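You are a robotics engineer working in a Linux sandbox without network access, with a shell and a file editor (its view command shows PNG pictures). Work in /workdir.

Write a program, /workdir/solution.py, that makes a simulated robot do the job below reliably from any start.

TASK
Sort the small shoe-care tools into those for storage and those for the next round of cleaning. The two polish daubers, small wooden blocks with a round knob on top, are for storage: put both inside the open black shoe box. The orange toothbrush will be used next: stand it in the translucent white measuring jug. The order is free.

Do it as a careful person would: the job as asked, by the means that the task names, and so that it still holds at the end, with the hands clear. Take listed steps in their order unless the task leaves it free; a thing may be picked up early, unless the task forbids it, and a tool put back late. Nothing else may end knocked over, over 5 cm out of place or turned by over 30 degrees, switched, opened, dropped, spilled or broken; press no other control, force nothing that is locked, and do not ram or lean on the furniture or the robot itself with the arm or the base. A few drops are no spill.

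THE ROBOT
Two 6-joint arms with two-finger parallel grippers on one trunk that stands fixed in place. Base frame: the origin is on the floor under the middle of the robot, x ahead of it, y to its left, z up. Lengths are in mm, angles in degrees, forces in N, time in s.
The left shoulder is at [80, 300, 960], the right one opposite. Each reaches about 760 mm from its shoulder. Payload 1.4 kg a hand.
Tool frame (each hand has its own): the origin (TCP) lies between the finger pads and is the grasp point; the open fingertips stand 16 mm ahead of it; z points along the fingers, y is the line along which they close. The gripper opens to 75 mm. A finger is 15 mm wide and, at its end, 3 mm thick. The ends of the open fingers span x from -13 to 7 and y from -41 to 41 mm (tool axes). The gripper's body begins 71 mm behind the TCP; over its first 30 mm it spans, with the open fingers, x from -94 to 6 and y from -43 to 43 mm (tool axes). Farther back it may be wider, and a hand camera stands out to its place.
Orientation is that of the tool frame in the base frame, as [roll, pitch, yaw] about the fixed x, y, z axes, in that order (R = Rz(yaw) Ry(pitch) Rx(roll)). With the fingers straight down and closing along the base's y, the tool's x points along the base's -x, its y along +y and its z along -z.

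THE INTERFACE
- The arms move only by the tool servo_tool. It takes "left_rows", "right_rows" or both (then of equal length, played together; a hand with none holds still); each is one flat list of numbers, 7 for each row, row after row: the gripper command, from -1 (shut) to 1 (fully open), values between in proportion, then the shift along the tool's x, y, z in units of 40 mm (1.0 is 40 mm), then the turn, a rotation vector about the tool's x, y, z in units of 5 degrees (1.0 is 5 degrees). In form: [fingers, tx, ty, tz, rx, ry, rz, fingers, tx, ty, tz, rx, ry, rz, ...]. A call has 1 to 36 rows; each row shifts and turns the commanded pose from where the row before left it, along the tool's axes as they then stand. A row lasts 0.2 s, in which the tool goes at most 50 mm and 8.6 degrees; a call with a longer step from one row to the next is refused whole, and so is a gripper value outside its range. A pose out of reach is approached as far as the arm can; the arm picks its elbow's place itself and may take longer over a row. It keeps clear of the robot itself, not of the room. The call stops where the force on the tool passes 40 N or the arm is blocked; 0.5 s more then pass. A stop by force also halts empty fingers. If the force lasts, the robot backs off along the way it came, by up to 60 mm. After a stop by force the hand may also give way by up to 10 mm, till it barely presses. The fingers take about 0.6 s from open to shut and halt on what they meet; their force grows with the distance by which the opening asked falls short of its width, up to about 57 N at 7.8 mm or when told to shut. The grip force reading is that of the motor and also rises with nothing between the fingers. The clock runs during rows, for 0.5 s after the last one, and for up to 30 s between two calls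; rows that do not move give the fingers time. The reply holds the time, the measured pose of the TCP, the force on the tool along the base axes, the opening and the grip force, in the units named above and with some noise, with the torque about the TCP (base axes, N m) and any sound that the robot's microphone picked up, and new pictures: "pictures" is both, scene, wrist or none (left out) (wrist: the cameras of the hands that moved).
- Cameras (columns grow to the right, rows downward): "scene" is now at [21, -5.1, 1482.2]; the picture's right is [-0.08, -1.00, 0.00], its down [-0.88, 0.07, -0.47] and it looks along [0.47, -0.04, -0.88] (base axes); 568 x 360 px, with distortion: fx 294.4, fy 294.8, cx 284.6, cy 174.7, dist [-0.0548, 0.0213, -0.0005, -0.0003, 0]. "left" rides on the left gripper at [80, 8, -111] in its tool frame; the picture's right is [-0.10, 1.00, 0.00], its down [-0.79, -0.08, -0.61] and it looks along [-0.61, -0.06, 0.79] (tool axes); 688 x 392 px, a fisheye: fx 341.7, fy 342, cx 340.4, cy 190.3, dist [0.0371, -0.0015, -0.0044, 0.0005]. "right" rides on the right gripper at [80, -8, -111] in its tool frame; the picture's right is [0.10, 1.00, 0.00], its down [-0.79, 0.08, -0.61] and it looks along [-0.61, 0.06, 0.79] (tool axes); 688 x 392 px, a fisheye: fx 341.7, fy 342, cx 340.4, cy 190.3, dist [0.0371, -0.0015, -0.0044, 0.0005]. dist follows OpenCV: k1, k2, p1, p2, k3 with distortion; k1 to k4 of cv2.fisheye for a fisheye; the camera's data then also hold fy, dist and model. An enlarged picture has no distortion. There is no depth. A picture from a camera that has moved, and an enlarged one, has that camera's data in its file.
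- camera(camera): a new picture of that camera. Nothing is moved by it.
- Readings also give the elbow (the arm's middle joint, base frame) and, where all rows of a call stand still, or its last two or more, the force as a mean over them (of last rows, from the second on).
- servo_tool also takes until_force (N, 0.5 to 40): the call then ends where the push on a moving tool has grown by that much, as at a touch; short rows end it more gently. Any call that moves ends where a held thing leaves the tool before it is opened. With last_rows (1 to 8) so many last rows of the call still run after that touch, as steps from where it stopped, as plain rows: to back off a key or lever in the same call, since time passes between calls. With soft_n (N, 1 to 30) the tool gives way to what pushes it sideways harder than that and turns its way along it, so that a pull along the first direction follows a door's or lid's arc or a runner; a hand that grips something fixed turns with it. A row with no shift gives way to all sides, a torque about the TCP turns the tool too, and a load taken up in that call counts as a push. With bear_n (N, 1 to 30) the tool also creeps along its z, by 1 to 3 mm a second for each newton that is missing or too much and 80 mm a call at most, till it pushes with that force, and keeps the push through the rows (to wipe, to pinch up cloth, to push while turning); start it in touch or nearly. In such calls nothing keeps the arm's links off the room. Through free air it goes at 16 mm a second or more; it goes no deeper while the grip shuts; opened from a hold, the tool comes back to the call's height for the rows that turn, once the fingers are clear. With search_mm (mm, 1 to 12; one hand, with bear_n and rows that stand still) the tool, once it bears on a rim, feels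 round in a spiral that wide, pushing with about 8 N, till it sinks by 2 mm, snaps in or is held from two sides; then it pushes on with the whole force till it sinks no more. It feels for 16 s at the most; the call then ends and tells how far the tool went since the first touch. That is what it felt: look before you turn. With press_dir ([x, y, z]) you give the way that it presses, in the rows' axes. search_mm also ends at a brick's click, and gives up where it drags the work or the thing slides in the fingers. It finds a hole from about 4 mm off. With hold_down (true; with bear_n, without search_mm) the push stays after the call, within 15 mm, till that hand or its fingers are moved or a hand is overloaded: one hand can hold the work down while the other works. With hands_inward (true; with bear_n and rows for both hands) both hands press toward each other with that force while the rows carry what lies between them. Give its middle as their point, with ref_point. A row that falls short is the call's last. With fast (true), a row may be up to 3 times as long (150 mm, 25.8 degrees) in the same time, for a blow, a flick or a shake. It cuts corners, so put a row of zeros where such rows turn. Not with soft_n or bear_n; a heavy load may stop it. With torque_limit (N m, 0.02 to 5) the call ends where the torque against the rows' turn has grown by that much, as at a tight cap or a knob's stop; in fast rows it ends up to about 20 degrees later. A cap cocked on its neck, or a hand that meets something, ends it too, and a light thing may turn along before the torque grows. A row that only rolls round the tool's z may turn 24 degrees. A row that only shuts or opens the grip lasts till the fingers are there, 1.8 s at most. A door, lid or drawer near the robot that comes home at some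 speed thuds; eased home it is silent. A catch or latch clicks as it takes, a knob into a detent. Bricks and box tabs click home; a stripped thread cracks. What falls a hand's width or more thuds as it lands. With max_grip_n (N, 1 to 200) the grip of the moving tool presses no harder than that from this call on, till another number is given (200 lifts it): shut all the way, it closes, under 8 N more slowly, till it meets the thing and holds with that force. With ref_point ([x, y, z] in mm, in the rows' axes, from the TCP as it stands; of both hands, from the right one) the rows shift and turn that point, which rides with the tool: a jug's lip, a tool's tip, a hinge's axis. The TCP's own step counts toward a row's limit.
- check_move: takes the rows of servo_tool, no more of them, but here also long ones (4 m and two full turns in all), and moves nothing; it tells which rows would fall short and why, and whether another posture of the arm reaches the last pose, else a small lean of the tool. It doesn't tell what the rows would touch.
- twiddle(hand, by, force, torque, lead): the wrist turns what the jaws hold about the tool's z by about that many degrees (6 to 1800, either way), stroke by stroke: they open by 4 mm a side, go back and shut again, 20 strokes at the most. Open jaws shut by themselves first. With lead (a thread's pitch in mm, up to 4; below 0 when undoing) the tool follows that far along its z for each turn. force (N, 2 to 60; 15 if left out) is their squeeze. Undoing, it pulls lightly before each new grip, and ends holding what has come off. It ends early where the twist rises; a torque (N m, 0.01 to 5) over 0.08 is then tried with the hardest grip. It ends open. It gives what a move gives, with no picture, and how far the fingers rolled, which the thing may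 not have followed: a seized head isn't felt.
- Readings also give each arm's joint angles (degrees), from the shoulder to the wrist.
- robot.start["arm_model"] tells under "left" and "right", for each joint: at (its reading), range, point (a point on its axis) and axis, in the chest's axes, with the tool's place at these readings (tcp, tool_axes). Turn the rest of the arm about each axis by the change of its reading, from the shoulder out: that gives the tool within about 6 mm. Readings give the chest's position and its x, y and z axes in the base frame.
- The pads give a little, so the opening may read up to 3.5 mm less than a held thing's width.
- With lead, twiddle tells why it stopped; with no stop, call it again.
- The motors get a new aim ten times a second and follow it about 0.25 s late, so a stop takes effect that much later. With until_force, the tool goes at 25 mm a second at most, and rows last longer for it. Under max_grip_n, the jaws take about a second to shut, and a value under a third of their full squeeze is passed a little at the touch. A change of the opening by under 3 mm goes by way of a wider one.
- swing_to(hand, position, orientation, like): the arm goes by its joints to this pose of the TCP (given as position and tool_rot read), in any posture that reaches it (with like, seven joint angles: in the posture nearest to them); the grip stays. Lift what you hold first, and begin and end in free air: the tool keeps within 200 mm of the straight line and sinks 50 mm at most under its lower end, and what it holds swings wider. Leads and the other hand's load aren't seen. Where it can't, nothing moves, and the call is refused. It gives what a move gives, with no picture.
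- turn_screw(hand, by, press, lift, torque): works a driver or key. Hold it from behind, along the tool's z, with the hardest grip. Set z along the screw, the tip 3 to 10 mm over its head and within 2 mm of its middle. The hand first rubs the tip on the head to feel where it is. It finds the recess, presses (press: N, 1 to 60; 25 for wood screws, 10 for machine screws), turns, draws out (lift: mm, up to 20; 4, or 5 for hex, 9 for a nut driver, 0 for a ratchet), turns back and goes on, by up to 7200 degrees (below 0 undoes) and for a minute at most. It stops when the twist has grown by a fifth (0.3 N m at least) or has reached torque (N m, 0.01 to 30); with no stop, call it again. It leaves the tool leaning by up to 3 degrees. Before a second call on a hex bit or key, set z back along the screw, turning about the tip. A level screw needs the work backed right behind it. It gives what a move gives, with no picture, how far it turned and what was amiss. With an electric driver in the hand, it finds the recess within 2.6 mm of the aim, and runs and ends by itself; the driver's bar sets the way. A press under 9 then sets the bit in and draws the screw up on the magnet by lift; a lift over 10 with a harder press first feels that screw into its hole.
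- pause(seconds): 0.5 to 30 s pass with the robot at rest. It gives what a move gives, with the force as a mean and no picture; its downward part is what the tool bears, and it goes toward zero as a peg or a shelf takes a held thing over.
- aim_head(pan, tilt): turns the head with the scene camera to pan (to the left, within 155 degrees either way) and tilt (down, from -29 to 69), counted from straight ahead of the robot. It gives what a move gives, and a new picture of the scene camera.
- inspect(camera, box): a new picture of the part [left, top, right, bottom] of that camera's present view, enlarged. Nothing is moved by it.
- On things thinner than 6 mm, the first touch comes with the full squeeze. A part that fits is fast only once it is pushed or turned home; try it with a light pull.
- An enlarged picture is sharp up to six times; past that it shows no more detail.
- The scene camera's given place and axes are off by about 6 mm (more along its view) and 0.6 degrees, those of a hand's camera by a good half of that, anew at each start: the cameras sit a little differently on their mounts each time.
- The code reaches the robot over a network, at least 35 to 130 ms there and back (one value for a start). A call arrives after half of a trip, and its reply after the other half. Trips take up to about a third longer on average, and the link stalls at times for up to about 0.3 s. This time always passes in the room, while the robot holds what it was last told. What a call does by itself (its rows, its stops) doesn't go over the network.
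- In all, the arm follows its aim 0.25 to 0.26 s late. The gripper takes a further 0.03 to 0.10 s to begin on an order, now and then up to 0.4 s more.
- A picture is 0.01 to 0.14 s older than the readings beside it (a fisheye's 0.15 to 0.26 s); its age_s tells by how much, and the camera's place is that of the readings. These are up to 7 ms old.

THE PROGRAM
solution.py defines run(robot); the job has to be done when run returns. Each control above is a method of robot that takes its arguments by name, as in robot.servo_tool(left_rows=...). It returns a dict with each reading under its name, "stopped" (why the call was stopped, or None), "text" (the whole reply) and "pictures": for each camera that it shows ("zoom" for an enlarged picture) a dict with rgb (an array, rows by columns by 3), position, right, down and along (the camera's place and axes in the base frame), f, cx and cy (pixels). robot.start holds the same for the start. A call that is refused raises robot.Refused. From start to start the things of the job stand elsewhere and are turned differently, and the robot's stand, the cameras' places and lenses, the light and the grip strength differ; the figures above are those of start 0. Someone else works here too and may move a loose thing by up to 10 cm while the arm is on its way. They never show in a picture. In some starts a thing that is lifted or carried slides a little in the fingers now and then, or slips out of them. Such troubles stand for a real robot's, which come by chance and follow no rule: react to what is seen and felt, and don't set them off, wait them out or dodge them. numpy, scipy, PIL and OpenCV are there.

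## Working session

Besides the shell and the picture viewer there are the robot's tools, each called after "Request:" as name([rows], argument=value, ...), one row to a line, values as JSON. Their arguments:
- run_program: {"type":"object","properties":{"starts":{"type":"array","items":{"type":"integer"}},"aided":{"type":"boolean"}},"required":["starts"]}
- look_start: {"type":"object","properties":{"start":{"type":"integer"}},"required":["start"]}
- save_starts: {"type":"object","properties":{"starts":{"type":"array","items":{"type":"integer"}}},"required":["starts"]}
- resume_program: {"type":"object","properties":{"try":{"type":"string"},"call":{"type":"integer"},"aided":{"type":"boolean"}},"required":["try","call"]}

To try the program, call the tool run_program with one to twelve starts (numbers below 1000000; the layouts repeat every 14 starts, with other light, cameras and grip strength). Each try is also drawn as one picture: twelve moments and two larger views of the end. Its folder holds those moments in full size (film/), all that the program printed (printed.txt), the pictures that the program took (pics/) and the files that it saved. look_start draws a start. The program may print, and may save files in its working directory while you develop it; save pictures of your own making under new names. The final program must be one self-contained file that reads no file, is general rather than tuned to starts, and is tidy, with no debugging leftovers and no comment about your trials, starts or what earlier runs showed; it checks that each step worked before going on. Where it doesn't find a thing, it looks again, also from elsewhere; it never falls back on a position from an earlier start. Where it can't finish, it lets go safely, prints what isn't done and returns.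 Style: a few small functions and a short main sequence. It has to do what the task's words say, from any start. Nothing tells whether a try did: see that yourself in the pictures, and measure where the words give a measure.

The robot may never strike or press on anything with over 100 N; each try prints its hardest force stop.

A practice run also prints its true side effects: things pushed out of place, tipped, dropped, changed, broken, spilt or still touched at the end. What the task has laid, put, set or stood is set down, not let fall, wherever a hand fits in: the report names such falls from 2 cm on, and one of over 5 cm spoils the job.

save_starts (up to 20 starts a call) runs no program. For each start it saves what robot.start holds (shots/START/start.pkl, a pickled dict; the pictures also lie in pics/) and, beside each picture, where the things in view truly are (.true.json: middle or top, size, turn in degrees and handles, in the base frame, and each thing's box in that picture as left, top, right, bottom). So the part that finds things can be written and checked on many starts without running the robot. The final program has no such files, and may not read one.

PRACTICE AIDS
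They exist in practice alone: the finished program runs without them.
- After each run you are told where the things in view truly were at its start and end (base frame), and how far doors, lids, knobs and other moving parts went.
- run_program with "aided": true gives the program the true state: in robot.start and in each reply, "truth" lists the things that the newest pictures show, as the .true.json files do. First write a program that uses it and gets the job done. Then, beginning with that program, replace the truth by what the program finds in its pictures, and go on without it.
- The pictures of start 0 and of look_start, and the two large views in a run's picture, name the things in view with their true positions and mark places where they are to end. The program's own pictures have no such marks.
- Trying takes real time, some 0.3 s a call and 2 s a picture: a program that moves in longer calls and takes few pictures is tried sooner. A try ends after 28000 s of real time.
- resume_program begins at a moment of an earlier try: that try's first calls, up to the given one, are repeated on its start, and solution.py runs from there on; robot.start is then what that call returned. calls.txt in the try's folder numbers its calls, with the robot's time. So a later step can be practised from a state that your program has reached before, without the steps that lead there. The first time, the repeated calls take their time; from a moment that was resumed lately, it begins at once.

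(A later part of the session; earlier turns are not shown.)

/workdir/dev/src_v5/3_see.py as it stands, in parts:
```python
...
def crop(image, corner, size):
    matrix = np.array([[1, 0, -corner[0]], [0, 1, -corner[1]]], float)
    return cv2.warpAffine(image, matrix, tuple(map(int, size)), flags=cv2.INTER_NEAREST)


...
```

View /workdir/dev/check_058.png

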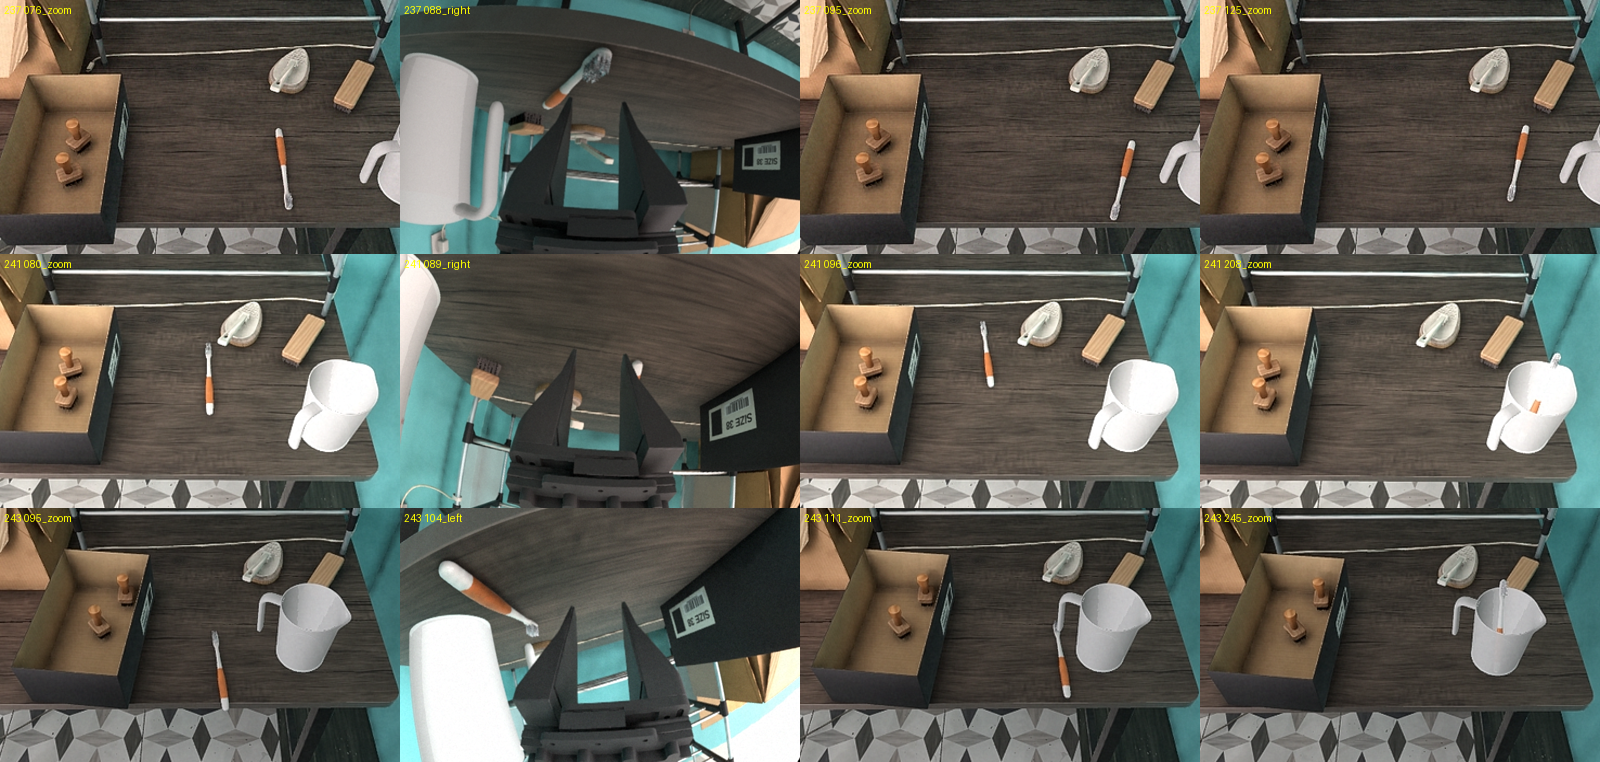

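Request:
run_program(starts=[246,247,248,249,250,251,252,253,254,255,256,257])

```text
start 246: the program ran to its end; ended at 261 s after 136 calls; force stops 0; side effects: none; picture: runs/059_start246/film.png
truly, at the start (base frame, mm): black polish dauber middle [644.0, -36.0, 790.0], turned 156.0 degrees; shoe box middle [512.0, 261.0, 808.0], turned -91.0 degrees; brown polish dauber middle [664.0, 31.0, 790.0], turned 67.0 degrees; toothbrush middle [512.0, -102.0, 758.0], turned 26.0 degrees; measuring jug middle [518.0, -357.0, 822.0], turned -43.0 degrees; box lid middle [560.0, 620.0, 768.0], turned -90.0 degrees; front box flap middle [730.0, 485.0, 954.0], turned to 0.1 degrees (shut -245.0, open 0.0); wooden shoe brush middle [765.0, -335.0, 767.0], turned -32.0 degrees; scrubber handle middle [761.0, -171.0, 803.0], turned to 14.9 degrees (shut 0.0, open 80.0)
truly, at the end (base frame, mm): black polish dauber middle [533.0, 298.0, 794.0], turned -122.0 degrees; shoe box middle [512.0, 261.0, 808.0], turned -91.0 degrees; brown polish dauber middle [522.0, 194.0, 794.0], turned -6.0 degrees; toothbrush middle [530.0, -342.0, 843.0], turned 15.0 degrees; measuring jug middle [518.0, -357.0, 822.0], turned -43.0 degrees; front box flap middle [730.0, 485.0, 954.0], turned to 0.1 degrees (shut -245.0, open 0.0)
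truly, parts that move: front box flap turns from -245 (shut) to 0 (open) degrees: 0.1 at the start, 0.1 to 0.1 on the way, 0.1 at the end; scrubber handle turns from 0 (shut) to 80 (open) degrees: 14.9 at the start, 14.9 to 14.9 on the way, 14.9 at the end; right box flap turns from -255 (shut) to 0 (open) degrees: 0.1 at the start, 0.1 to 0.1 on the way, 0.1 at the end
Done: both daubers are in the box and the toothbrush stands in the jug.

start 247: the program ran to its end; ended at 203 s after 107 calls; force stops 0; side effects: none; picture: runs/059_start247/film.png
truly, at the start (base frame, mm): black polish dauber middle [571.0, -10.0, 790.0], turned -91.0 degrees; shoe box middle [530.0, 310.0, 808.0], turned -76.0 degrees; brown polish dauber middle [646.0, 7.0, 790.0], turned 162.0 degrees; toothbrush middle [518.0, 19.0, 758.0], turned -91.0 degrees; measuring jug middle [524.0, -312.0, 822.0], turned -83.0 degrees; wooden shoe brush middle [715.0, -285.0, 767.0], turned -32.0 degrees; scrubber handle middle [711.0, -121.0, 803.0], turned to 14.9 degrees (shut 0.0, open 80.0); front box flap middle [680.0, 535.0, 954.0], turned to 0.1 degrees (shut -245.0, open 0.0); box lid middle [510.0, 670.0, 768.0], turned -90.0 degrees; white scrubber middle [778.0, -155.0, 778.0], turned -27.0 degrees; scrubber pad middle [771.0, -151.0, 759.0]; charging lead plug middle [795.0, 331.0, 753.0], turned 165.0 degrees
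truly, at the end (base frame, mm): black polish dauber middle [526.0, 359.0, 794.0], turned 45.0 degrees; shoe box middle [530.0, 310.0, 808.0], turned -76.0 degrees; brown polish dauber middle [556.0, 261.0, 794.0], turned 104.0 degrees; toothbrush middle [527.0, -300.0, 835.0], turned -41.0 degrees; measuring jug middle [524.0, -311.0, 822.0], turned -83.0 degrees; front box flap middle [680.0, 535.0, 954.0], turned to 0.1 degrees (shut -245.0, open 0.0)
truly, parts that move: scrubber handle turns from 0 (shut) to 80 (open) degrees: 14.9 at the start, 14.9 to 14.9 on the way, 14.9 at the end; front box flap turns from -245 (shut) to 0 (open) degrees: 0.1 at the start, 0.1 to 0.1 on the way, 0.1 at the end; right box flap turns from -255 (shut) to 0 (open) degrees: 0.1 at the start, 0.1 to 0.1 on the way, 0.1 at the end
The toothbrush wasn't picked up.
Done: both daubers are in the box and the toothbrush stands in the jug.

start 248: the program ran to its end; ended at 369 s after 182 calls; force stops 0; side effects: none; picture: runs/059_start248/film.png
truly, at the start (base frame, mm): black polish dauber middle [579.0, 125.0, 790.0], turned -84.0 degrees; shoe box middle [560.0, 340.0, 808.0], turned -90.0 degrees; brown polish dauber middle [701.0, 137.0, 790.0], turned -11.0 degrees; toothbrush middle [561.0, 41.0, 758.0], turned -1.0 degrees; measuring jug middle [640.0, -79.0, 822.0], turned 3.0 degrees; wooden shoe brush middle [765.0, -235.0, 767.0], turned -32.0 degrees; scrubber handle middle [761.0, -71.0, 803.0], turned to 14.9 degrees (shut 0.0, open 80.0); front box flap middle [730.0, 585.0, 954.0], turned to 0.1 degrees (shut -245.0, open 0.0)
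truly, at the end (base frame, mm): black polish dauber middle [557.0, 385.0, 794.0], turned -56.0 degrees; shoe box middle [560.0, 340.0, 808.0], turned -90.0 degrees; brown polish dauber middle [562.0, 279.0, 794.0], turned -123.0 degrees; toothbrush middle [642.0, -121.0, 840.0], turned 31.0 degrees; measuring jug middle [640.0, -122.0, 822.0], turned 33.0 degrees; front box flap middle [730.0, 585.0, 954.0], turned to 0.1 degrees (shut -245.0, open 0.0)
truly, parts that move: scrubber handle turns from 0 (shut) to 80 (open) degrees: 14.9 at the start, 14.9 to 14.9 on the way, 14.9 at the end; front box flap turns from -245 (shut) to 0 (open) degrees: 0.1 at the start, 0.1 to 0.1 on the way, 0.1 at the end; right box flap turns from -255 (shut) to 0 (open) degrees: 0.1 at the start, 0.1 to 0.1 on the way, 0.1 at the end
The toothbrush wasn't picked up.
The measuring jug has been moved.
The toothbrush wasn't set down where it was meant to be.
Done: both daubers are in the box and the toothbrush stands in the jug.

start 249: the program ran to its end; ended at 247 s after 132 calls; force stops 0; side effects: none; picture: runs/059_start249/film.png
truly, at the start (base frame, mm): black polish dauber middle [566.0, 12.0, 790.0], turned -155.0 degrees; shoe box middle [557.0, 267.0, 808.0], turned 67.0 degrees; brown polish dauber middle [649.0, -25.0, 790.0], turned -19.0 degrees; toothbrush middle [628.0, -101.0, 758.0], turned -166.0 degrees; measuring jug middle [558.0, -351.0, 822.0], turned -123.0 degrees; box lid middle [560.0, 620.0, 768.0], turned -90.0 degrees; front box flap middle [730.0, 485.0, 954.0], turned to 0.1 degrees (shut -245.0, open 0.0); wooden shoe brush middle [765.0, -335.0, 767.0], turned -32.0 degrees; scrubber handle middle [761.0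, -171.0, 803.0], turned to 14.9 degrees (shut 0.0, open 80.0); white scrubber middle [828.0, -205.0, 778.0], turned -27.0 degrees
truly, at the end (base frame, mm): black polish dauber middle [540.0, 165.0, 794.0], turned 112.0 degrees; shoe box middle [557.0, 267.0, 808.0], turned 67.0 degrees; brown polish dauber middle [580.0, 321.0, 794.0], turned 51.0 degrees; toothbrush middle [570.0, -354.0, 840.0], turned -77.0 degrees; measuring jug middle [558.0, -351.0, 822.0], turned -123.0 degrees; front box flap middle [730.0, 485.0, 954.0], turned to 0.1 degrees (shut -245.0, open 0.0)
truly, parts that move: front box flap turns from -245 (shut) to 0 (open) degrees: 0.1 at the start, 0.1 to 0.1 on the way, 0.1 at the end; scrubber handle turns from 0 (shut) to 80 (open) degrees: 14.9 at the start, 14.9 to 14.9 on the way, 14.9 at the end; right box flap turns from -255 (shut) to 0 (open) degrees: 0.1 at the start, 0.1 to 0.1 on the way, 0.1 at the end
Stopped: stopped in row 10 (right hand): the held thing left the tool; the commanded pose is now the measured one
The toothbrush wasn't set down where it was meant to be.
Done: both daubers are in the box and the toothbrush stands in the jug.

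start 250: the program ran to its end; ended at 187 s after 99 calls; force stops 0; side effects: none; picture: runs/059_start250/film.png
truly, at the start (base frame, mm): black polish dauber middle [617.0, 48.0, 790.0], turned -61.0 degrees; shoe box middle [593.0, 306.0, 808.0], turned 91.0 degrees; brown polish dauber middle [685.0, 73.0, 790.0], turned -152.0 degrees; toothbrush middle [711.0, -47.0, 758.0], turned -173.0 degrees; measuring jug middle [521.0, -281.0, 822.0], turned 166.0 degrees; wooden shoe brush middle [765.0, -285.0, 767.0], turned -32.0 degrees; scrubber handle middle [761.0, -121.0, 803.0], turned to 14.9 degrees (shut 0.0, open 80.0); front box flap middle [730.0, 535.0, 954.0], turned to 0.1 degrees (shut -245.0, open 0.0); box lid middle [560.0, 670.0, 768.0], turned -90.0 degrees
truly, at the end (base frame, mm): black polish dauber middle [601.0, 207.0, 794.0], turned -123.0 degrees; shoe box middle [593.0, 306.0, 808.0], turned 91.0 degrees; brown polish dauber middle [601.0, 280.0, 794.0], turned 138.0 degrees; toothbrush middle [535.0, -301.0, 840.0], turned -89.0 degrees; measuring jug middle [521.0, -281.0, 822.0], turned 167.0 degrees; front box flap middle [730.0, 535.0, 954.0], turned to 0.1 degrees (shut -245.0, open 0.0)
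truly, parts that move: scrubber handle turns from 0 (shut) to 80 (open) degrees: 14.9 at the start, 14.9 to 14.9 on the way, 14.9 at the end; front box flap turns from -245 (shut) to 0 (open) degrees: 0.1 at the start, 0.1 to 0.1 on the way, 0.1 at the end; right box flap turns from -255 (shut) to 0 (open) degrees: 0.1 at the start, 0.1 to 0.1 on the way, 0.1 at the end
Done: both daubers are in the box and the toothbrush stands in the jug.

start 251: the program ran to its end; ended at 191 s after 104 calls; force stops 0; side effects: none; picture: runs/059_start251/film.png
truly, at the start (base frame, mm): black polish dauber middle [510.0, -3.0, 790.0], turned 157.0 degrees; shoe box middle [503.0, 263.0, 808.0], turned 1.0 degrees; brown polish dauber middle [648.0, 49.0, 790.0], turned -53.0 degrees; toothbrush middle [510.0, -155.0, 758.0], turned -180.0 degrees; measuring jug middle [470.0, -372.0, 822.0], turned 96.0 degrees; front box flap middle [680.0, 485.0, 954.0], turned to 0.1 degrees (shut -245.0, open 0.0); box lid middle [510.0, 620.0, 768.0], turned -90.0 degrees; charging lead plug middle [795.0, 281.0, 753.0], turned 165.0 degrees; wooden shoe brush middle [715.0, -335.0, 767.0], turned -32.0 degrees; scrubber handle middle [711.0, -171.0, 803.0], turned to 14.9 degrees (shut 0.0, open 80.0)
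truly, at the end (base frame, mm): black polish dauber middle [479.0, 263.0, 794.0], turned 133.0 degrees; shoe box middle [503.0, 263.0, 808.0], turned 1.0 degrees; brown polish dauber middle [562.0, 263.0, 794.0], turned -48.0 degrees; toothbrush middle [474.0, -373.0, 838.0], turned 104.0 degrees; measuring jug middle [470.0, -372.0, 822.0], turned 96.0 degrees; front box flap middle [680.0, 485.0, 954.0], turned to 0.1 degrees (shut -245.0, open 0.0); box lid middle [510.0, 620.0, 768.0], turned -90.0 degrees
truly, parts that move: front box flap turns from -245 (shut) to 0 (open) degrees: 0.1 at the start, 0.1 to 0.1 on the way, 0.1 at the end; scrubber handle turns from 0 (shut) to 80 (open) degrees: 14.9 at the start, 14.9 to 14.9 on the way, 14.9 at the end; right box flap turns from -255 (shut) to 0 (open) degrees: 0.1 at the start, 0.1 to 0.1 on the way, 0.1 at the end
Done: both daubers are in the box and the toothbrush stands in the jug.

start 252: the program ran to its end; ended at 256 s after 130 calls; force stops 0; side effects: none; picture: runs/059_start252/film.png
truly, at the start (base frame, mm): black polish dauber middle [464.0, -1.0, 790.0], turned -83.0 degrees; shoe box middle [584.0, 243.0, 808.0], turned -79.0 degrees; brown polish dauber middle [686.0, 21.0, 790.0], turned 33.0 degrees; toothbrush middle [518.0, -98.0, 758.0], turned 29.0 degrees; measuring jug middle [553.0, -283.0, 822.0], turned 172.0 degrees; box lid middle [560.0, 620.0, 768.0], turned -90.0 degrees; front box flap middle [730.0, 485.0, 954.0], turned to 0.1 degrees (shut -245.0, open 0.0); wooden shoe brush middle [765.0, -335.0, 767.0], turned -32.0 degrees; scrubber handle middle [761.0, -171.0, 803.0], turned to 14.9 degrees (shut 0.0, open 80.0); white scrubber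 middle [828.0, -205.0, 778.0], turned -27.0 degrees
truly, at the end (base frame, mm): black polish dauber middle [575.0, 214.0, 794.0], turned 0.0 degrees; shoe box middle [584.0, 243.0, 808.0], turned -79.0 degrees; brown polish dauber middle [627.0, 171.0, 794.0], turned -32.0 degrees; toothbrush middle [577.0, -283.0, 833.0], turned -10.0 degrees; measuring jug middle [553.0, -283.0, 822.0], turned 172.0 degrees; front box flap middle [730.0, 485.0, 954.0], turned to 0.1 degrees (shut -245.0, open 0.0)
truly, parts that move: front box flap turns from -245 (shut) to 0 (open) degrees: 0.1 at the start, 0.1 to 0.1 on the way, 0.1 at the end; scrubber handle turns from 0 (shut) to 80 (open) degrees: 14.9 at the start, 14.9 to 14.9 on the way, 14.9 at the end; right box flap turns from -255 (shut) to 0 (open) degrees: 0.1 at the start, 0.1 to 0.1 on the way, 0.1 at the end
Done: both daubers are in the box and the toothbrush stands in the jug.

start 253: the program ran to its end; ended at 213 s after 111 calls; force stops 0; side effects: none; picture: runs/059_start253/film.png
truly, at the start (base frame, mm): black polish dauber middle [475.0, 112.0, 790.0], turned -171.0 degrees; shoe box middle [528.0, 371.0, 808.0], turned 80.0 degrees; brown polish dauber middle [626.0, 121.0, 790.0], turned -107.0 degrees; toothbrush middle [528.0, -21.0, 758.0], turned -174.0 degrees; measuring jug middle [540.0, -249.0, 822.0], turned 179.0 degrees; wooden shoe brush middle [765.0, -235.0, 767.0], turned -32.0 degrees; scrubber handle middle [761.0, -71.0, 803.0], turned to 14.9 degrees (shut 0.0, open 80.0); front box flap middle [730.0, 585.0, 954.0], turned to 0.1 degrees (shut -245.0, open 0.0)
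truly, at the end (base frame, mm): black polish dauber middle [531.0, 369.0, 794.0], turned -159.0 degrees; shoe box middle [528.0, 371.0, 808.0], turned 80.0 degrees; brown polish dauber middle [541.0, 422.0, 794.0], turned -55.0 degrees; toothbrush middle [563.0, -266.0, 841.0], turned -74.0 degrees; measuring jug middle [540.0, -249.0, 822.0], turned 179.0 degrees
truly, parts that move: scrubber handle turns from 0 (shut) to 80 (open) degrees: 14.9 at the start, 14.9 to 14.9 on the way, 14.9 at the end; front box flap turns from -245 (shut) to 0 (open) degrees: 0.1 at the start, 0.1 to 0.1 on the way, 0.1 at the end; right box flap turns from -255 (shut) to 0 (open) degrees: 0.1 at the start, 0.1 to 0.1 on the way, 0.1 at the end
The toothbrush wasn't picked up.
Done: both daubers are in the box and the toothbrush stands in the jug.

start 254: the program ran to its end; ended at 228 s after 124 calls; force stops 0; side effects: none; picture: runs/059_start254/film.png
truly, at the start (base frame, mm): black polish dauber middle [501.0, 69.0, 790.0], turned 166.0 degrees; shoe box middle [593.0, 280.0, 808.0], turned 80.0 degrees; brown polish dauber middle [705.0, -9.0, 790.0], turned -170.0 degrees; toothbrush middle [586.0, -97.0, 758.0], turned 162.0 degrees; measuring jug middle [523.0, -284.0, 822.0], turned 141.0 degrees; wooden shoe brush middle [765.0, -285.0, 767.0], turned -32.0 degrees; front box flap middle [730.0, 535.0, 954.0], turned to 0.1 degrees (shut -245.0, open 0.0); box lid middle [560.0, 670.0, 768.0], turned -90.0 degrees; scrubber handle middle [761.0, -121.0, 803.0], turned to 14.9 degrees (shut 0.0, open 80.0)
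truly, at the end (base frame, mm): black polish dauber middle [594.0, 235.0, 794.0], turned 119.0 degrees; shoe box middle [593.0, 280.0, 808.0], turned 80.0 degrees; brown polish dauber middle [580.0, 282.0, 794.0], turned -159.0 degrees; toothbrush middle [535.0, -298.0, 835.0], turned -85.0 degrees; measuring jug middle [522.0, -284.0, 822.0], turned 141.0 degrees; front box flap middle [730.0, 535.0, 954.0], turned to 0.1 degrees (shut -245.0, open 0.0)
truly, parts that move: front box flap turns from -245 (shut) to 0 (open) degrees: 0.1 at the start, 0.1 to 0.1 on the way, 0.1 at the end; scrubber handle turns from 0 (shut) to 80 (open) degrees: 14.9 at the start, 14.9 to 14.9 on the way, 14.9 at the end; right box flap turns from -255 (shut) to 0 (open) degrees: 0.1 at the start, 0.1 to 0.1 on the way, 0.1 at the end
Done: both daubers are in the box and the toothbrush stands in the jug.

start 255: the program ran to its end; ended at 313 s after 163 calls; force stops 0; side effects: none; picture: runs/059_start255/film.png
truly, at the start (base frame, mm): black polish dauber middle [560.0, 116.0, 790.0], turned -59.0 degrees; shoe box middle [565.0, 282.0, 808.0], turned -1.0 degrees; brown polish dauber middle [664.0, 122.0, 790.0], turned -35.0 degrees; toothbrush middle [615.0, -18.0, 758.0], turned 1.0 degrees; measuring jug middle [482.0, -236.0, 822.0], turned 126.0 degrees; wooden shoe brush middle [715.0, -235.0, 767.0], turned -32.0 degrees; scrubber handle middle [711.0, -71.0, 803.0], turned to 14.9 degrees (shut 0.0, open 80.0); front box flap middle [680.0, 585.0, 954.0], turned to 0.1 degrees (shut -245.0, open 0.0); white scrubber middle [778.0, -105.0, 778.0], turned -27.0 degrees; scrubber pad middle [771.0, -101.0, 759.0]; box lid middle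 [510.0, 720.0, 768.0], turned -90.0 degrees
truly, at the end (base frame, mm): black polish dauber middle [543.0, 276.0, 794.0], turned -15.0 degrees; shoe box middle [568.0, 283.0, 808.0], turned -1.0 degrees; brown polish dauber middle [628.0, 278.0, 794.0], turned -62.0 degrees; toothbrush middle [495.0, -252.0, 835.0], turned -25.0 degrees; measuring jug middle [482.0, -236.0, 822.0], turned 126.0 degrees; front box flap middle [680.0, 585.0, 954.0], turned to 0.1 degrees (shut -245.0, open 0.0)
truly, parts that move: scrubber handle turns from 0 (shut) to 80 (open) degrees: 14.9 at the start, 14.9 to 14.9 on the way, 14.9 at the end; front box flap turns from -245 (shut) to 0 (open) degrees: 0.1 at the start, 0.1 to 0.1 on the way, 0.1 at the end; right box flap turns from -255 (shut) to 0 (open) degrees: 0.1 at the start, 0.1 to 0.1 on the way, 0.1 at the end
The toothbrush wasn't picked up.
The toothbrush wasn't picked up.
Done: both daubers are in the box and the toothbrush stands in the jug.

start 256: the program ran to its end; ended at 197 s after 101 calls; force stops 0; side effects: none; picture: runs/059_start256/film.png
truly, at the start (base frame, mm): black polish dauber middle [471.0, 78.0, 790.0], turned 126.0 degrees; shoe box middle [473.0, 325.0, 808.0], turned -94.0 degrees; brown polish dauber middle [637.0, 167.0, 790.0], turned -88.0 degrees; toothbrush middle [470.0, -29.0, 758.0], turned 153.0 degrees; measuring jug middle [470.0, -252.0, 822.0], turned 13.0 degrees; front box flap middle [680.0, 535.0, 954.0], turned to 0.1 degrees (shut -245.0, open 0.0); box lid middle [510.0, 670.0, 768.0], turned -90.0 degrees; charging lead plug middle [795.0, 331.0, 753.0], turned 165.0 degrees; wooden shoe brush middle [715.0, -285.0, 767.0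], turned -32.0 degrees
truly, at the end (base frame, mm): black polish dauber middle [474.0, 293.0, 794.0], turned 158.0 degrees; shoe box middle [473.0, 325.0, 808.0], turned -94.0 degrees; brown polish dauber middle [477.0, 374.0, 794.0], turned -34.0 degrees; toothbrush middle [477.0, -244.0, 843.0], turned 24.0 degrees; measuring jug middle [470.0, -252.0, 822.0], turned 13.0 degrees; front box flap middle [680.0, 535.0, 954.0], turned to 0.1 degrees (shut -245.0, open 0.0)
truly, parts that move: front box flap turns from -245 (shut) to 0 (open) degrees: 0.1 at the start, 0.1 to 0.1 on the way, 0.1 at the end; right box flap turns from -255 (shut) to 0 (open) degrees: 0.1 at the start, 0.1 to 0.1 on the way, 0.1 at the end; scrubber handle turns from 0 (shut) to 80 (open) degrees: 14.9 at the start, 14.9 to 14.9 on the way, 14.9 at the end
Done: both daubers are in the box and the toothbrush stands in the jug.

start 257: the program ran to its end; ended at 318 s after 160 calls; force stops 0; side effects: none; picture: runs/059_start257/film.png
truly, at the start (base frame, mm): black polish dauber middle [534.0, 20.0, 790.0], turned -6.0 degrees; shoe box middle [592.0, 226.0, 808.0], turned -6.0 degrees; brown polish dauber middle [695.0, 71.0, 790.0], turned 52.0 degrees; toothbrush middle [516.0, -33.0, 758.0], turned 6.0 degrees; measuring jug middle [566.0, -191.0, 822.0], turned 65.0 degrees; wooden shoe brush middle [765.0, -285.0, 767.0], turned -32.0 degrees; front box flap middle [730.0, 535.0, 954.0], turned to 0.1 degrees (shut -245.0, open 0.0); box lid middle [560.0, 670.0, 768.0], turned -90.0 degrees; scrubber handle middle [761.0, -121.0, 803.0], turned to 14.9 degrees (shut 0.0, open 80.0)
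truly, at the end (base frame, mm): black polish dauber middle [610.0, 220.0, 794.0], turned -21.0 degrees; shoe box middle [592.0, 226.0, 808.0], turned -6.0 degrees; brown polish dauber middle [680.0, 189.0, 794.0], turned 0.0 degrees; toothbrush middle [576.0, -204.0, 840.0], turned 1.0 degrees; measuring jug middle [566.0, -191.0, 822.0], turned 65.0 degrees; front box flap middle [730.0, 535.0, 954.0], turned to 0.1 degrees (shut -245.0, open 0.0)
truly, parts that move: front box flap turns from -245 (shut) to 0 (open) degrees: 0.1 at the start, 0.1 to 0.1 on the way, 0.1 at the end; scrubber handle turns from 0 (shut) to 80 (open) degrees: 14.9 at the start, 14.9 to 14.9 on the way, 14.9 at the end; right box flap turns from -255 (shut) to 0 (open) degrees: 0.1 at the start, 0.1 to 0.1 on the way, 0.1 at the end
Done: both daubers are in the box and the toothbrush stands in the jug.
```

```bash
cd /workdir; for s in 248 249 255; do echo "== $s"; ls runs/059_start$s/pics | grep png | sed 's/.png//' | tr '\n' ' '; echo; done; sed -n '66,150p' runs/059_start248/calls.txt | tr '\n' ';'; ls runs/059_start248/film
```

```text
== 248
000_left 000_right 000_scene 006_scene 007_zoom 008_zoom 009_zoom 010_zoom 014_scene 015_zoom 017_left 019_left 030_scene 031_zoom 041_scene 042_zoom 043_zoom 044_zoom 048_scene 049_zoom 052_left 059_scene 060_zoom 061_zoom 062_zoom 066_scene 067_zoom 070_right 085_scene 086_zoom 102_scene 103_zoom 104_zoom 105_zoom 108_scene 109_zoom 112_left 114_left 128_scene 129_zoom 139_scene 140_zoom 141_zoom 142_zoom 144_scene 145_zoom 148_right 151_right 165_scene 166_zoom 167_scene 168_zoom 177_scene 178_zoom 179_zoom 180_zoom 182_scene 183_zoom 185_left 188_left 200_scene 201_zoom 208_scene 209_zoom 210_zoom 
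== 249
000_left 000_right 000_scene 006_scene 007_zoom 008_zoom 009_zoom 010_zoom 016_scene 017_zoom 020_left 023_left 033_scene 034_zoom 045_scene 046_zoom 047_zoom 048_zoom 052_scene 053_zoom 056_left 067_scene 068_zoom 078_scene 079_zoom 080_zoom 084_scene 085_zoom 087_right 090_right 115_scene 116_zoom 117_zoom 120_scene 121_zoom 123_right 126_right 141_scene 142_zoom 143_scene 144_zoom 154_scene 155_zoom 156_zoom 
== 255
000_left 000_right 000_scene 006_scene 007_zoom 008_zoom 009_zoom 010_zoom 015_scene 016_zoom 019_left 022_left 033_scene 034_zoom 043_scene 044_zoom 045_zoom 046_zoom 049_scene 050_zoom 052_left 061_scene 062_zoom 073_scene 074_zoom 075_zoom 079_scene 080_zoom 083_right 089_scene 090_zoom 091_zoom 094_scene 095_zoom 098_left 101_left 118_scene 119_zoom 120_zoom 123_scene 124_zoom 127_left 140_scene 141_zoom 150_scene 151_zoom 152_zoom 154_scene 155_zoom 157_right 160_right 175_scene 176_zoom 177_scene 178_zoom 187_scene 188_zoom 189_zoom 
66 134.8 s servo_tool;67 139.6 s servo_tool;68 140.7 s aim_head;69 140.8 s inspect;70 143.5 s servo_tool;71 148.4 s servo_tool;72 149.5 s servo_tool;73 150.5 s servo_tool;74 153.1 s servo_tool;75 154.1 s servo_tool;76 158.7 s servo_tool;77 163.3 s servo_tool;78 164.3 s servo_tool;79 165.2 s servo_tool;80 167.8 s servo_tool;81 172.3 s servo_tool;82 173.3 s aim_head;83 173.5 s inspect;84 176.2 s inspect;85 177.8 s inspect;86 187.9 s servo_tool;87 189.0 s aim_head;88 189.2 s inspect;89 191.2 s servo_tool;90 192.2 s servo_tool;91 192.3 s camera;92 195.9 s servo_tool;93 196.0 s camera;94 199.3 s servo_tool;95 200.9 s servo_tool;96 205.5 s servo_tool;97 206.5 s servo_tool;98 207.5 s servo_tool;99 212.1 s servo_tool;100 213.1 s servo_tool;101 214.0 s servo_tool;102 216.9 s servo_tool;103 220.9 s servo_tool;104 222.1 s servo_tool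;105 223.1 s aim_head;106 223.3 s inspect;107 225.9 s servo_tool;108 226.9 s servo_tool;109 227.9 s servo_tool;110 232.5 s servo_tool;111 233.5 s servo_tool;112 234.4 s servo_tool;113 237.0 s servo_tool;114 241.7 s servo_tool;115 242.7 s aim_head;116 242.9 s inspect;117 245.6 s inspect;118 247.1 s inspect;119 254.2 s servo_tool;120 255.2 s aim_head;121 255.4 s inspect;122 257.4 s servo_tool;123 258.4 s servo_tool;124 258.5 s camera;125 262.4 s servo_tool;126 263.4 s servo_tool;127 263.4 s camera;128 267.6 s servo_tool;129 269.1 s servo_tool;130 273.7 s servo_tool;131 274.7 s servo_tool;132 275.7 s servo_tool;133 280.3 s servo_tool;134 281.3 s servo_tool;135 282.3 s servo_tool;136 284.9 s servo_tool;137 290.1 s servo_tool;138 291.1 s servo_tool;139 292.2 s aim_head;140 292.3 s inspect;141 293.5 s aim_head;142 293.6 s inspect;143 296.6 s servo_tool;144 297.7 s servo_tool;145 302.3 s servo_tool;146 303.7 s servo_tool;147 304.7 s servo_tool;148 307.5 s servo_tool;149 311.1 s servo_tool;150 312.2 s aim_head;00_0s.png
01_23s.png
02_44s.png
03_79s.png
04_99s.png
05_124s.png
06_148s.png
07_188s.png
08_223s.png
09_292s.png
10_323s.png
11_369s.png
```

View /workdir/runs/059_start248/film.png

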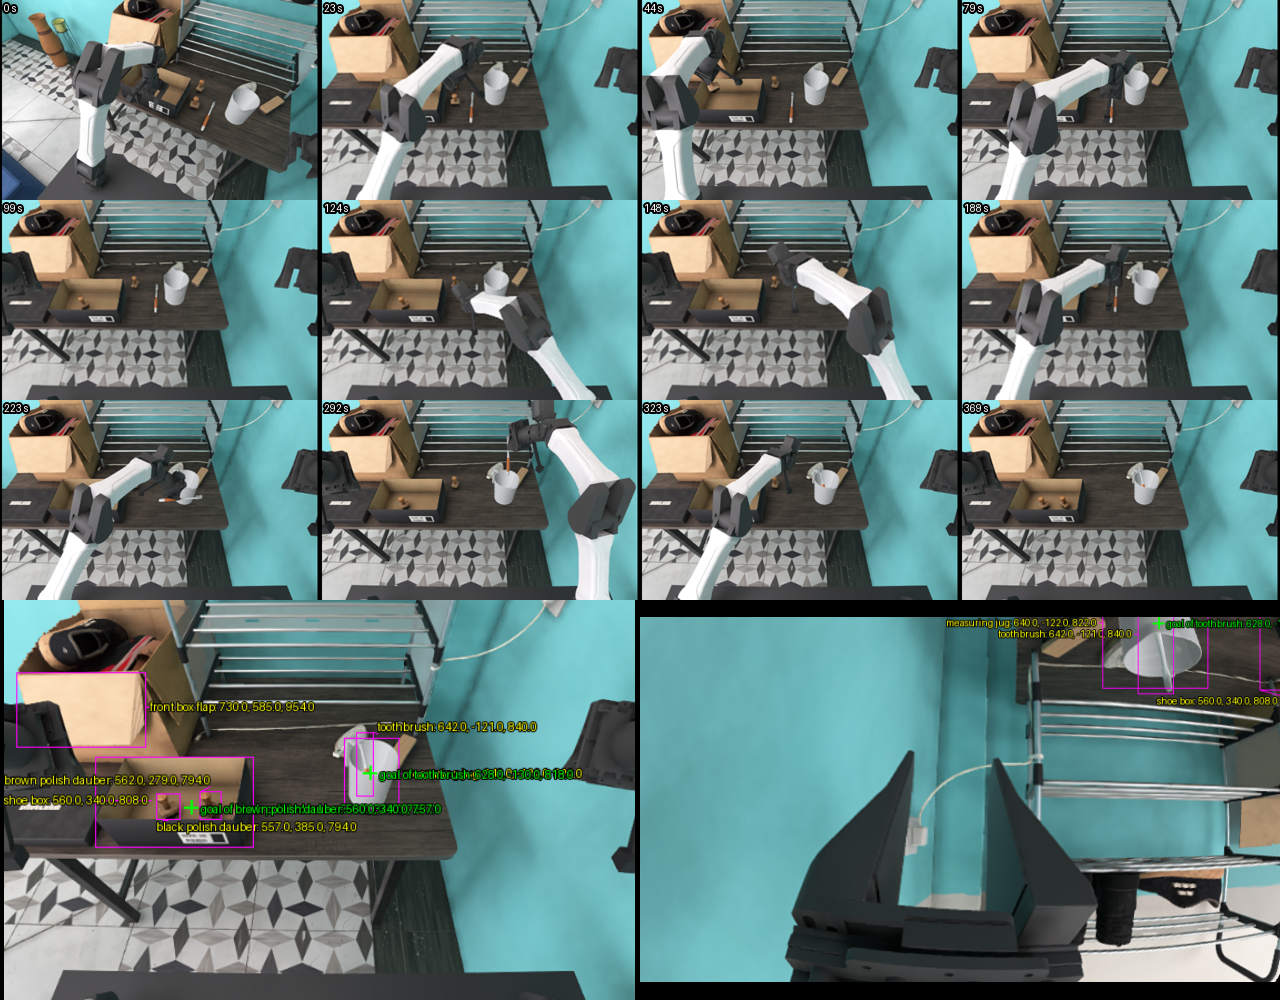

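```bash
cd /workdir; python3 - <<'E'
from PIL import Image, ImageDraw
ns=['060_zoom','067_zoom','070_right','086_zoom','103_zoom']
fs=[f'runs/059_start248/pics/{n}.png' for n in ns]; fs.insert(3,'runs/059_start248/film/05_124s.png')
W,H=530,336
im=Image.new('RGB',(3*W,2*H))
for i,f in enumerate(fs):
    p=Image.open(f).convert('RGB')
    if 'right' not in f:
        w,h=p.size; p=p.crop((int(w*.3),int(h*.15),int(w*.85),int(h*.7)))
    p=p.resize((W,H)); ImageDraw.Draw(p).text((4,4),f.split('/')[-1],fill='yellow'); im.paste(p,(i%3*W,i//3*H))
im.save('dev/check_248.png')
E
sed -n '36,70p' runs/059_start248/calls.txt | tr '\n' ';'; cat dev/t25.py | head -40; cat dev/t26.py
```

```text
36 65.0 s inspect;37 66.9 s inspect;38 77.7 s servo_tool;39 78.7 s aim_head;40 78.9 s inspect;41 80.9 s servo_tool;42 81.9 s servo_tool;43 82.0 s camera;44 85.6 s servo_tool;45 86.5 s servo_tool;46 89.1 s servo_tool;47 92.8 s servo_tool;48 93.8 s aim_head;49 94.0 s inspect;50 97.4 s inspect;51 99.3 s inspect;52 109.9 s servo_tool;53 111.0 s aim_head;54 111.1 s inspect;55 113.2 s servo_tool;56 114.1 s servo_tool;57 114.2 s camera;58 117.3 s servo_tool;59 119.0 s servo_tool;60 123.7 s servo_tool;61 124.6 s servo_tool;62 125.6 s servo_tool;63 130.2 s servo_tool;64 131.2 s servo_tool;65 132.2 s servo_tool;66 134.8 s servo_tool;67 139.6 s servo_tool;68 140.7 s aim_head;69 140.8 s inspect;70 143.5 s servo_tool;import sys, json, numpy as np
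sys.path.insert(0,'/workdir')
from PIL import Image
import solution as S
from solution import *
def load(p):
    d=json.load(open(p+'.json')); d=d.get('camera',d) if isinstance(d.get('camera'),dict) else d
    d['rgb']=np.array(Image.open(p+'.png').convert('RGB')); return d
if __name__=='__main__':
    r='runs/045_start220/pics/'
    for n in ('007','043','087','110','142','165','174','206'):
        v=View(load(r+n+'_zoom'),WORKPLACE,620)
        j=search(v,[JUG],SPOTS,130)
        print(n,np.round(origin(j.pose)),round(np.degrees(np.arctan2(j.pose[1,0],j.pose[0,0]))),round(float(j.score),2))
src=open('dev/tp.py').read().split("def sim")[0]; exec(src)
def load_room(sc,th,w,grip):
    load=place(w@np.linalg.inv(grip),th.kind.balls[:,:3]); return (room_around(sc,th,load)-th.kind.balls[:,3]).min(-1)
for s in map(int,sys.argv[1:]):
    sc=scn(s); out=[]
    for k in range(9):
        if not sc.loose: break
        m=plan_move(sc); th=m.thing; th.aside=way_out(sc,th,m)
        up=lift_way(m.hand,th.aside@th.pose,m.grip); b=lift_way(m.hand,m.goal,m.grip,m.entry)[-1]
        start=shift(z=-25)@up[-1]
        w=np.array([start]+way_across(sc,th,m.hand,start,b,m.grip))
        d=joint_path(m.hand,list(w),3)
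        lr=load_room(sc,th,d,m.grip)
        out.append(f'{m.hand[0]}{th.kind.name[0]}{"" if m.home else "*"} load {lr[0]:.0f}/{lr.min():.0f}/{lr[-1]:.0f} arm {clearance(sc,th,m.hand,d).min():.0f} sp {solve_arm(m.hand,w)[1].min():.0f} z {w[0,2,3]:.0f}/{w[:,2,3].max():.0f}/{w[-1,2,3]:.0f}')
        sc.loose.remove(th); (sc.in_box if m.home else sc.loose).append(Thing(th.kind,m.goal))
    print(s,' | '.join(out),flush=True)
```

View /workdir/dev/check_248.png

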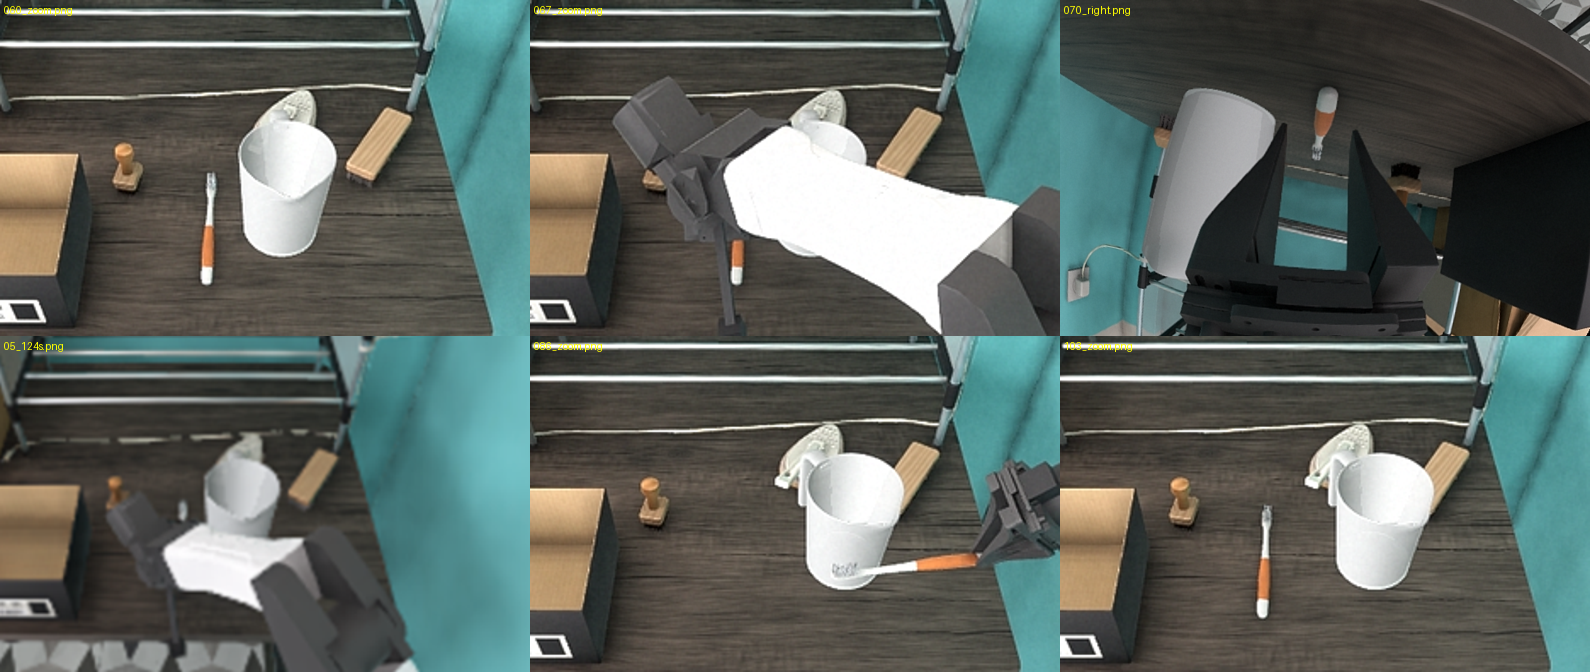

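```bash
cd /workdir; cat > solution.py <<'E'
def run(robot):
    s = robot.start
    print(s["right_position"], s["right_tool_rot"], s["right_finger_gap"])
    for cam in ("scene", "right"):
        for t in robot.camera(camera=cam).get("truth", []):
            if "tooth" in t["name"] or "jug" in t["name"]:
                print(cam, {k: v for k, v in t.items() if k in ("name", "centre", "foot_top_z", "tilt", "turn", "yaw")})
E
```

```text
(no output)
```

Request:
resume_program(try="runs/059_start248", call=66, aided=true)

```text
start 248: the program ran to its end; ended at 135 s after 2 calls; force stops 0; side effects: toothbrush is still touched; picture: runs/060_start248/film.png
truly, at the start (base frame, mm): black polish dauber middle [579.0, 125.0, 790.0], turned -84.0 degrees; shoe box middle [560.0, 340.0, 808.0], turned -90.0 degrees; brown polish dauber middle [701.0, 137.0, 790.0], turned -11.0 degrees; toothbrush middle [561.0, 41.0, 758.0], turned -1.0 degrees; measuring jug middle [640.0, -79.0, 822.0], turned 3.0 degrees; wooden shoe brush middle [765.0, -235.0, 767.0], turned -32.0 degrees; scrubber handle middle [761.0, -71.0, 803.0], turned to 14.9 degrees (shut 0.0, open 80.0); front box flap middle [730.0, 585.0, 954.0], turned to 0.1 degrees (shut -245.0, open 0.0)
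truly, at the end (base frame, mm): black polish dauber middle [557.0, 385.0, 794.0], turned -56.0 degrees; shoe box middle [560.0, 340.0, 808.0], turned -90.0 degrees; brown polish dauber middle [701.0, 137.0, 790.0], turned -11.0 degrees; toothbrush middle [617.0, 13.0, 894.0], turned -2.0 degrees; measuring jug middle [640.0, -79.0, 822.0], turned 3.0 degrees; scrubber handle middle [761.0, -71.0, 803.0], turned to 14.9 degrees (shut 0.0, open 80.0); white scrubber middle [828.0, -105.0, 778.0], turned -27.0 degrees; scrubber pad middle [821.0, -101.0, 759.0]; wooden shoe brush middle [765.0, -235.0, 767.0], turned -32.0 degrees; cream charging lead middle [895.0, -152.0, 850.0]; front box flap middle [730.0, 585.0, 954.0], turned to 0.1 degrees (shut -245.0, open 0.0)
truly, parts that move: scrubber handle turns from 0 (shut) to 80 (open) degrees: 14.9 at the start, 14.9 to 14.9 on the way, 14.9 at the end; front box flap turns from -245 (shut) to 0 (open) degrees: 0.1 at the start, 0.1 to 0.1 on the way, 0.1 at the end; right box flap turns from -255 (shut) to 0 (open) degrees: 0.1 at the start, 0.1 to 0.1 on the way, 0.1 at the end
[539.6, 19.4, 907.6] [-168.6, 43.5, -173.7] 13.0
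scene {'name': 'toothbrush', 'centre': [617.0, 13.0, 894.0], 'yaw': -2.0, 'tilt': 10, 'foot_top_z': [883.0, 904.0]}
scene {'name': 'measuring jug', 'centre': [640.0, -79.0, 822.0], 'yaw': 3.0, 'tilt': 0, 'foot_top_z': [750.0, 895.0]}
right {'name': 'toothbrush', 'centre': [617.0, 13.0, 894.0], 'yaw': -2.0, 'tilt': 10, 'foot_top_z': [883.0, 904.0]}
right {'name': 'measuring jug', 'centre': [640.0, -79.0, 822.0], 'yaw': 3.0, 'tilt': 0, 'foot_top_z': [750.0, 895.0]}
```

Request:
resume_program(try="runs/059_start248", call=67, aided=true)

```text
start 248: the program ran to its end; ended at 140 s after 2 calls; force stops 0; side effects: toothbrush is still touched; picture: runs/061_start248/film.png
truly, at the start (base frame, mm): black polish dauber middle [579.0, 125.0, 790.0], turned -84.0 degrees; shoe box middle [560.0, 340.0, 808.0], turned -90.0 degrees; brown polish dauber middle [701.0, 137.0, 790.0], turned -11.0 degrees; toothbrush middle [561.0, 41.0, 758.0], turned -1.0 degrees; measuring jug middle [640.0, -79.0, 822.0], turned 3.0 degrees; wooden shoe brush middle [765.0, -235.0, 767.0], turned -32.0 degrees; scrubber handle middle [761.0, -71.0, 803.0], turned to 14.9 degrees (shut 0.0, open 80.0); front box flap middle [730.0, 585.0, 954.0], turned to 0.1 degrees (shut -245.0, open 0.0)
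truly, at the end (base frame, mm): black polish dauber middle [557.0, 385.0, 794.0], turned -56.0 degrees; shoe box middle [560.0, 340.0, 808.0], turned -90.0 degrees; brown polish dauber middle [701.0, 137.0, 790.0], turned -11.0 degrees; toothbrush middle [498.0, -182.0, 908.0], turned 98.0 degrees; measuring jug middle [641.0, -120.0, 822.0], turned 32.0 degrees; wooden shoe brush middle [765.0, -235.0, 767.0], turned -32.0 degrees; scrubber handle middle [761.0, -71.0, 803.0], turned to 14.9 degrees (shut 0.0, open 80.0); white scrubber middle [828.0, -105.0, 778.0], turned -27.0 degrees; scrubber pad middle [821.0, -101.0, 759.0]; cream charging lead middle [895.0, -152.0, 850.0]; front box flap middle [730.0, 585.0, 954.0], turned to 0.1 degrees (shut -245.0, open 0.0)
truly, parts that move: scrubber handle turns from 0 (shut) to 80 (open) degrees: 14.9 at the start, 14.9 to 14.9 on the way, 14.9 at the end; front box flap turns from -245 (shut) to 0 (open) degrees: 0.1 at the start, 0.1 to 0.1 on the way, 0.1 at the end
[506.7, -259.6, 912.2] [-168.8, 43.4, -72.4] 13.0
scene {'name': 'toothbrush', 'centre': [498.0, -182.0, 908.0], 'yaw': 98.0, 'tilt': 9, 'foot_top_z': [896.0, 919.0]}
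scene {'name': 'measuring jug', 'centre': [641.0, -120.0, 822.0], 'yaw': 32.0, 'tilt': 0, 'foot_top_z': [750.0, 895.0]}
right {'name': 'toothbrush', 'centre': [498.0, -182.0, 908.0], 'yaw': 98.0, 'tilt': 9, 'foot_top_z': [896.0, 919.0]}
right {'name': 'measuring jug', 'centre': [641.0, -120.0, 822.0], 'yaw': 32.0, 'tilt': 0, 'foot_top_z': [750.0, 895.0]}
```

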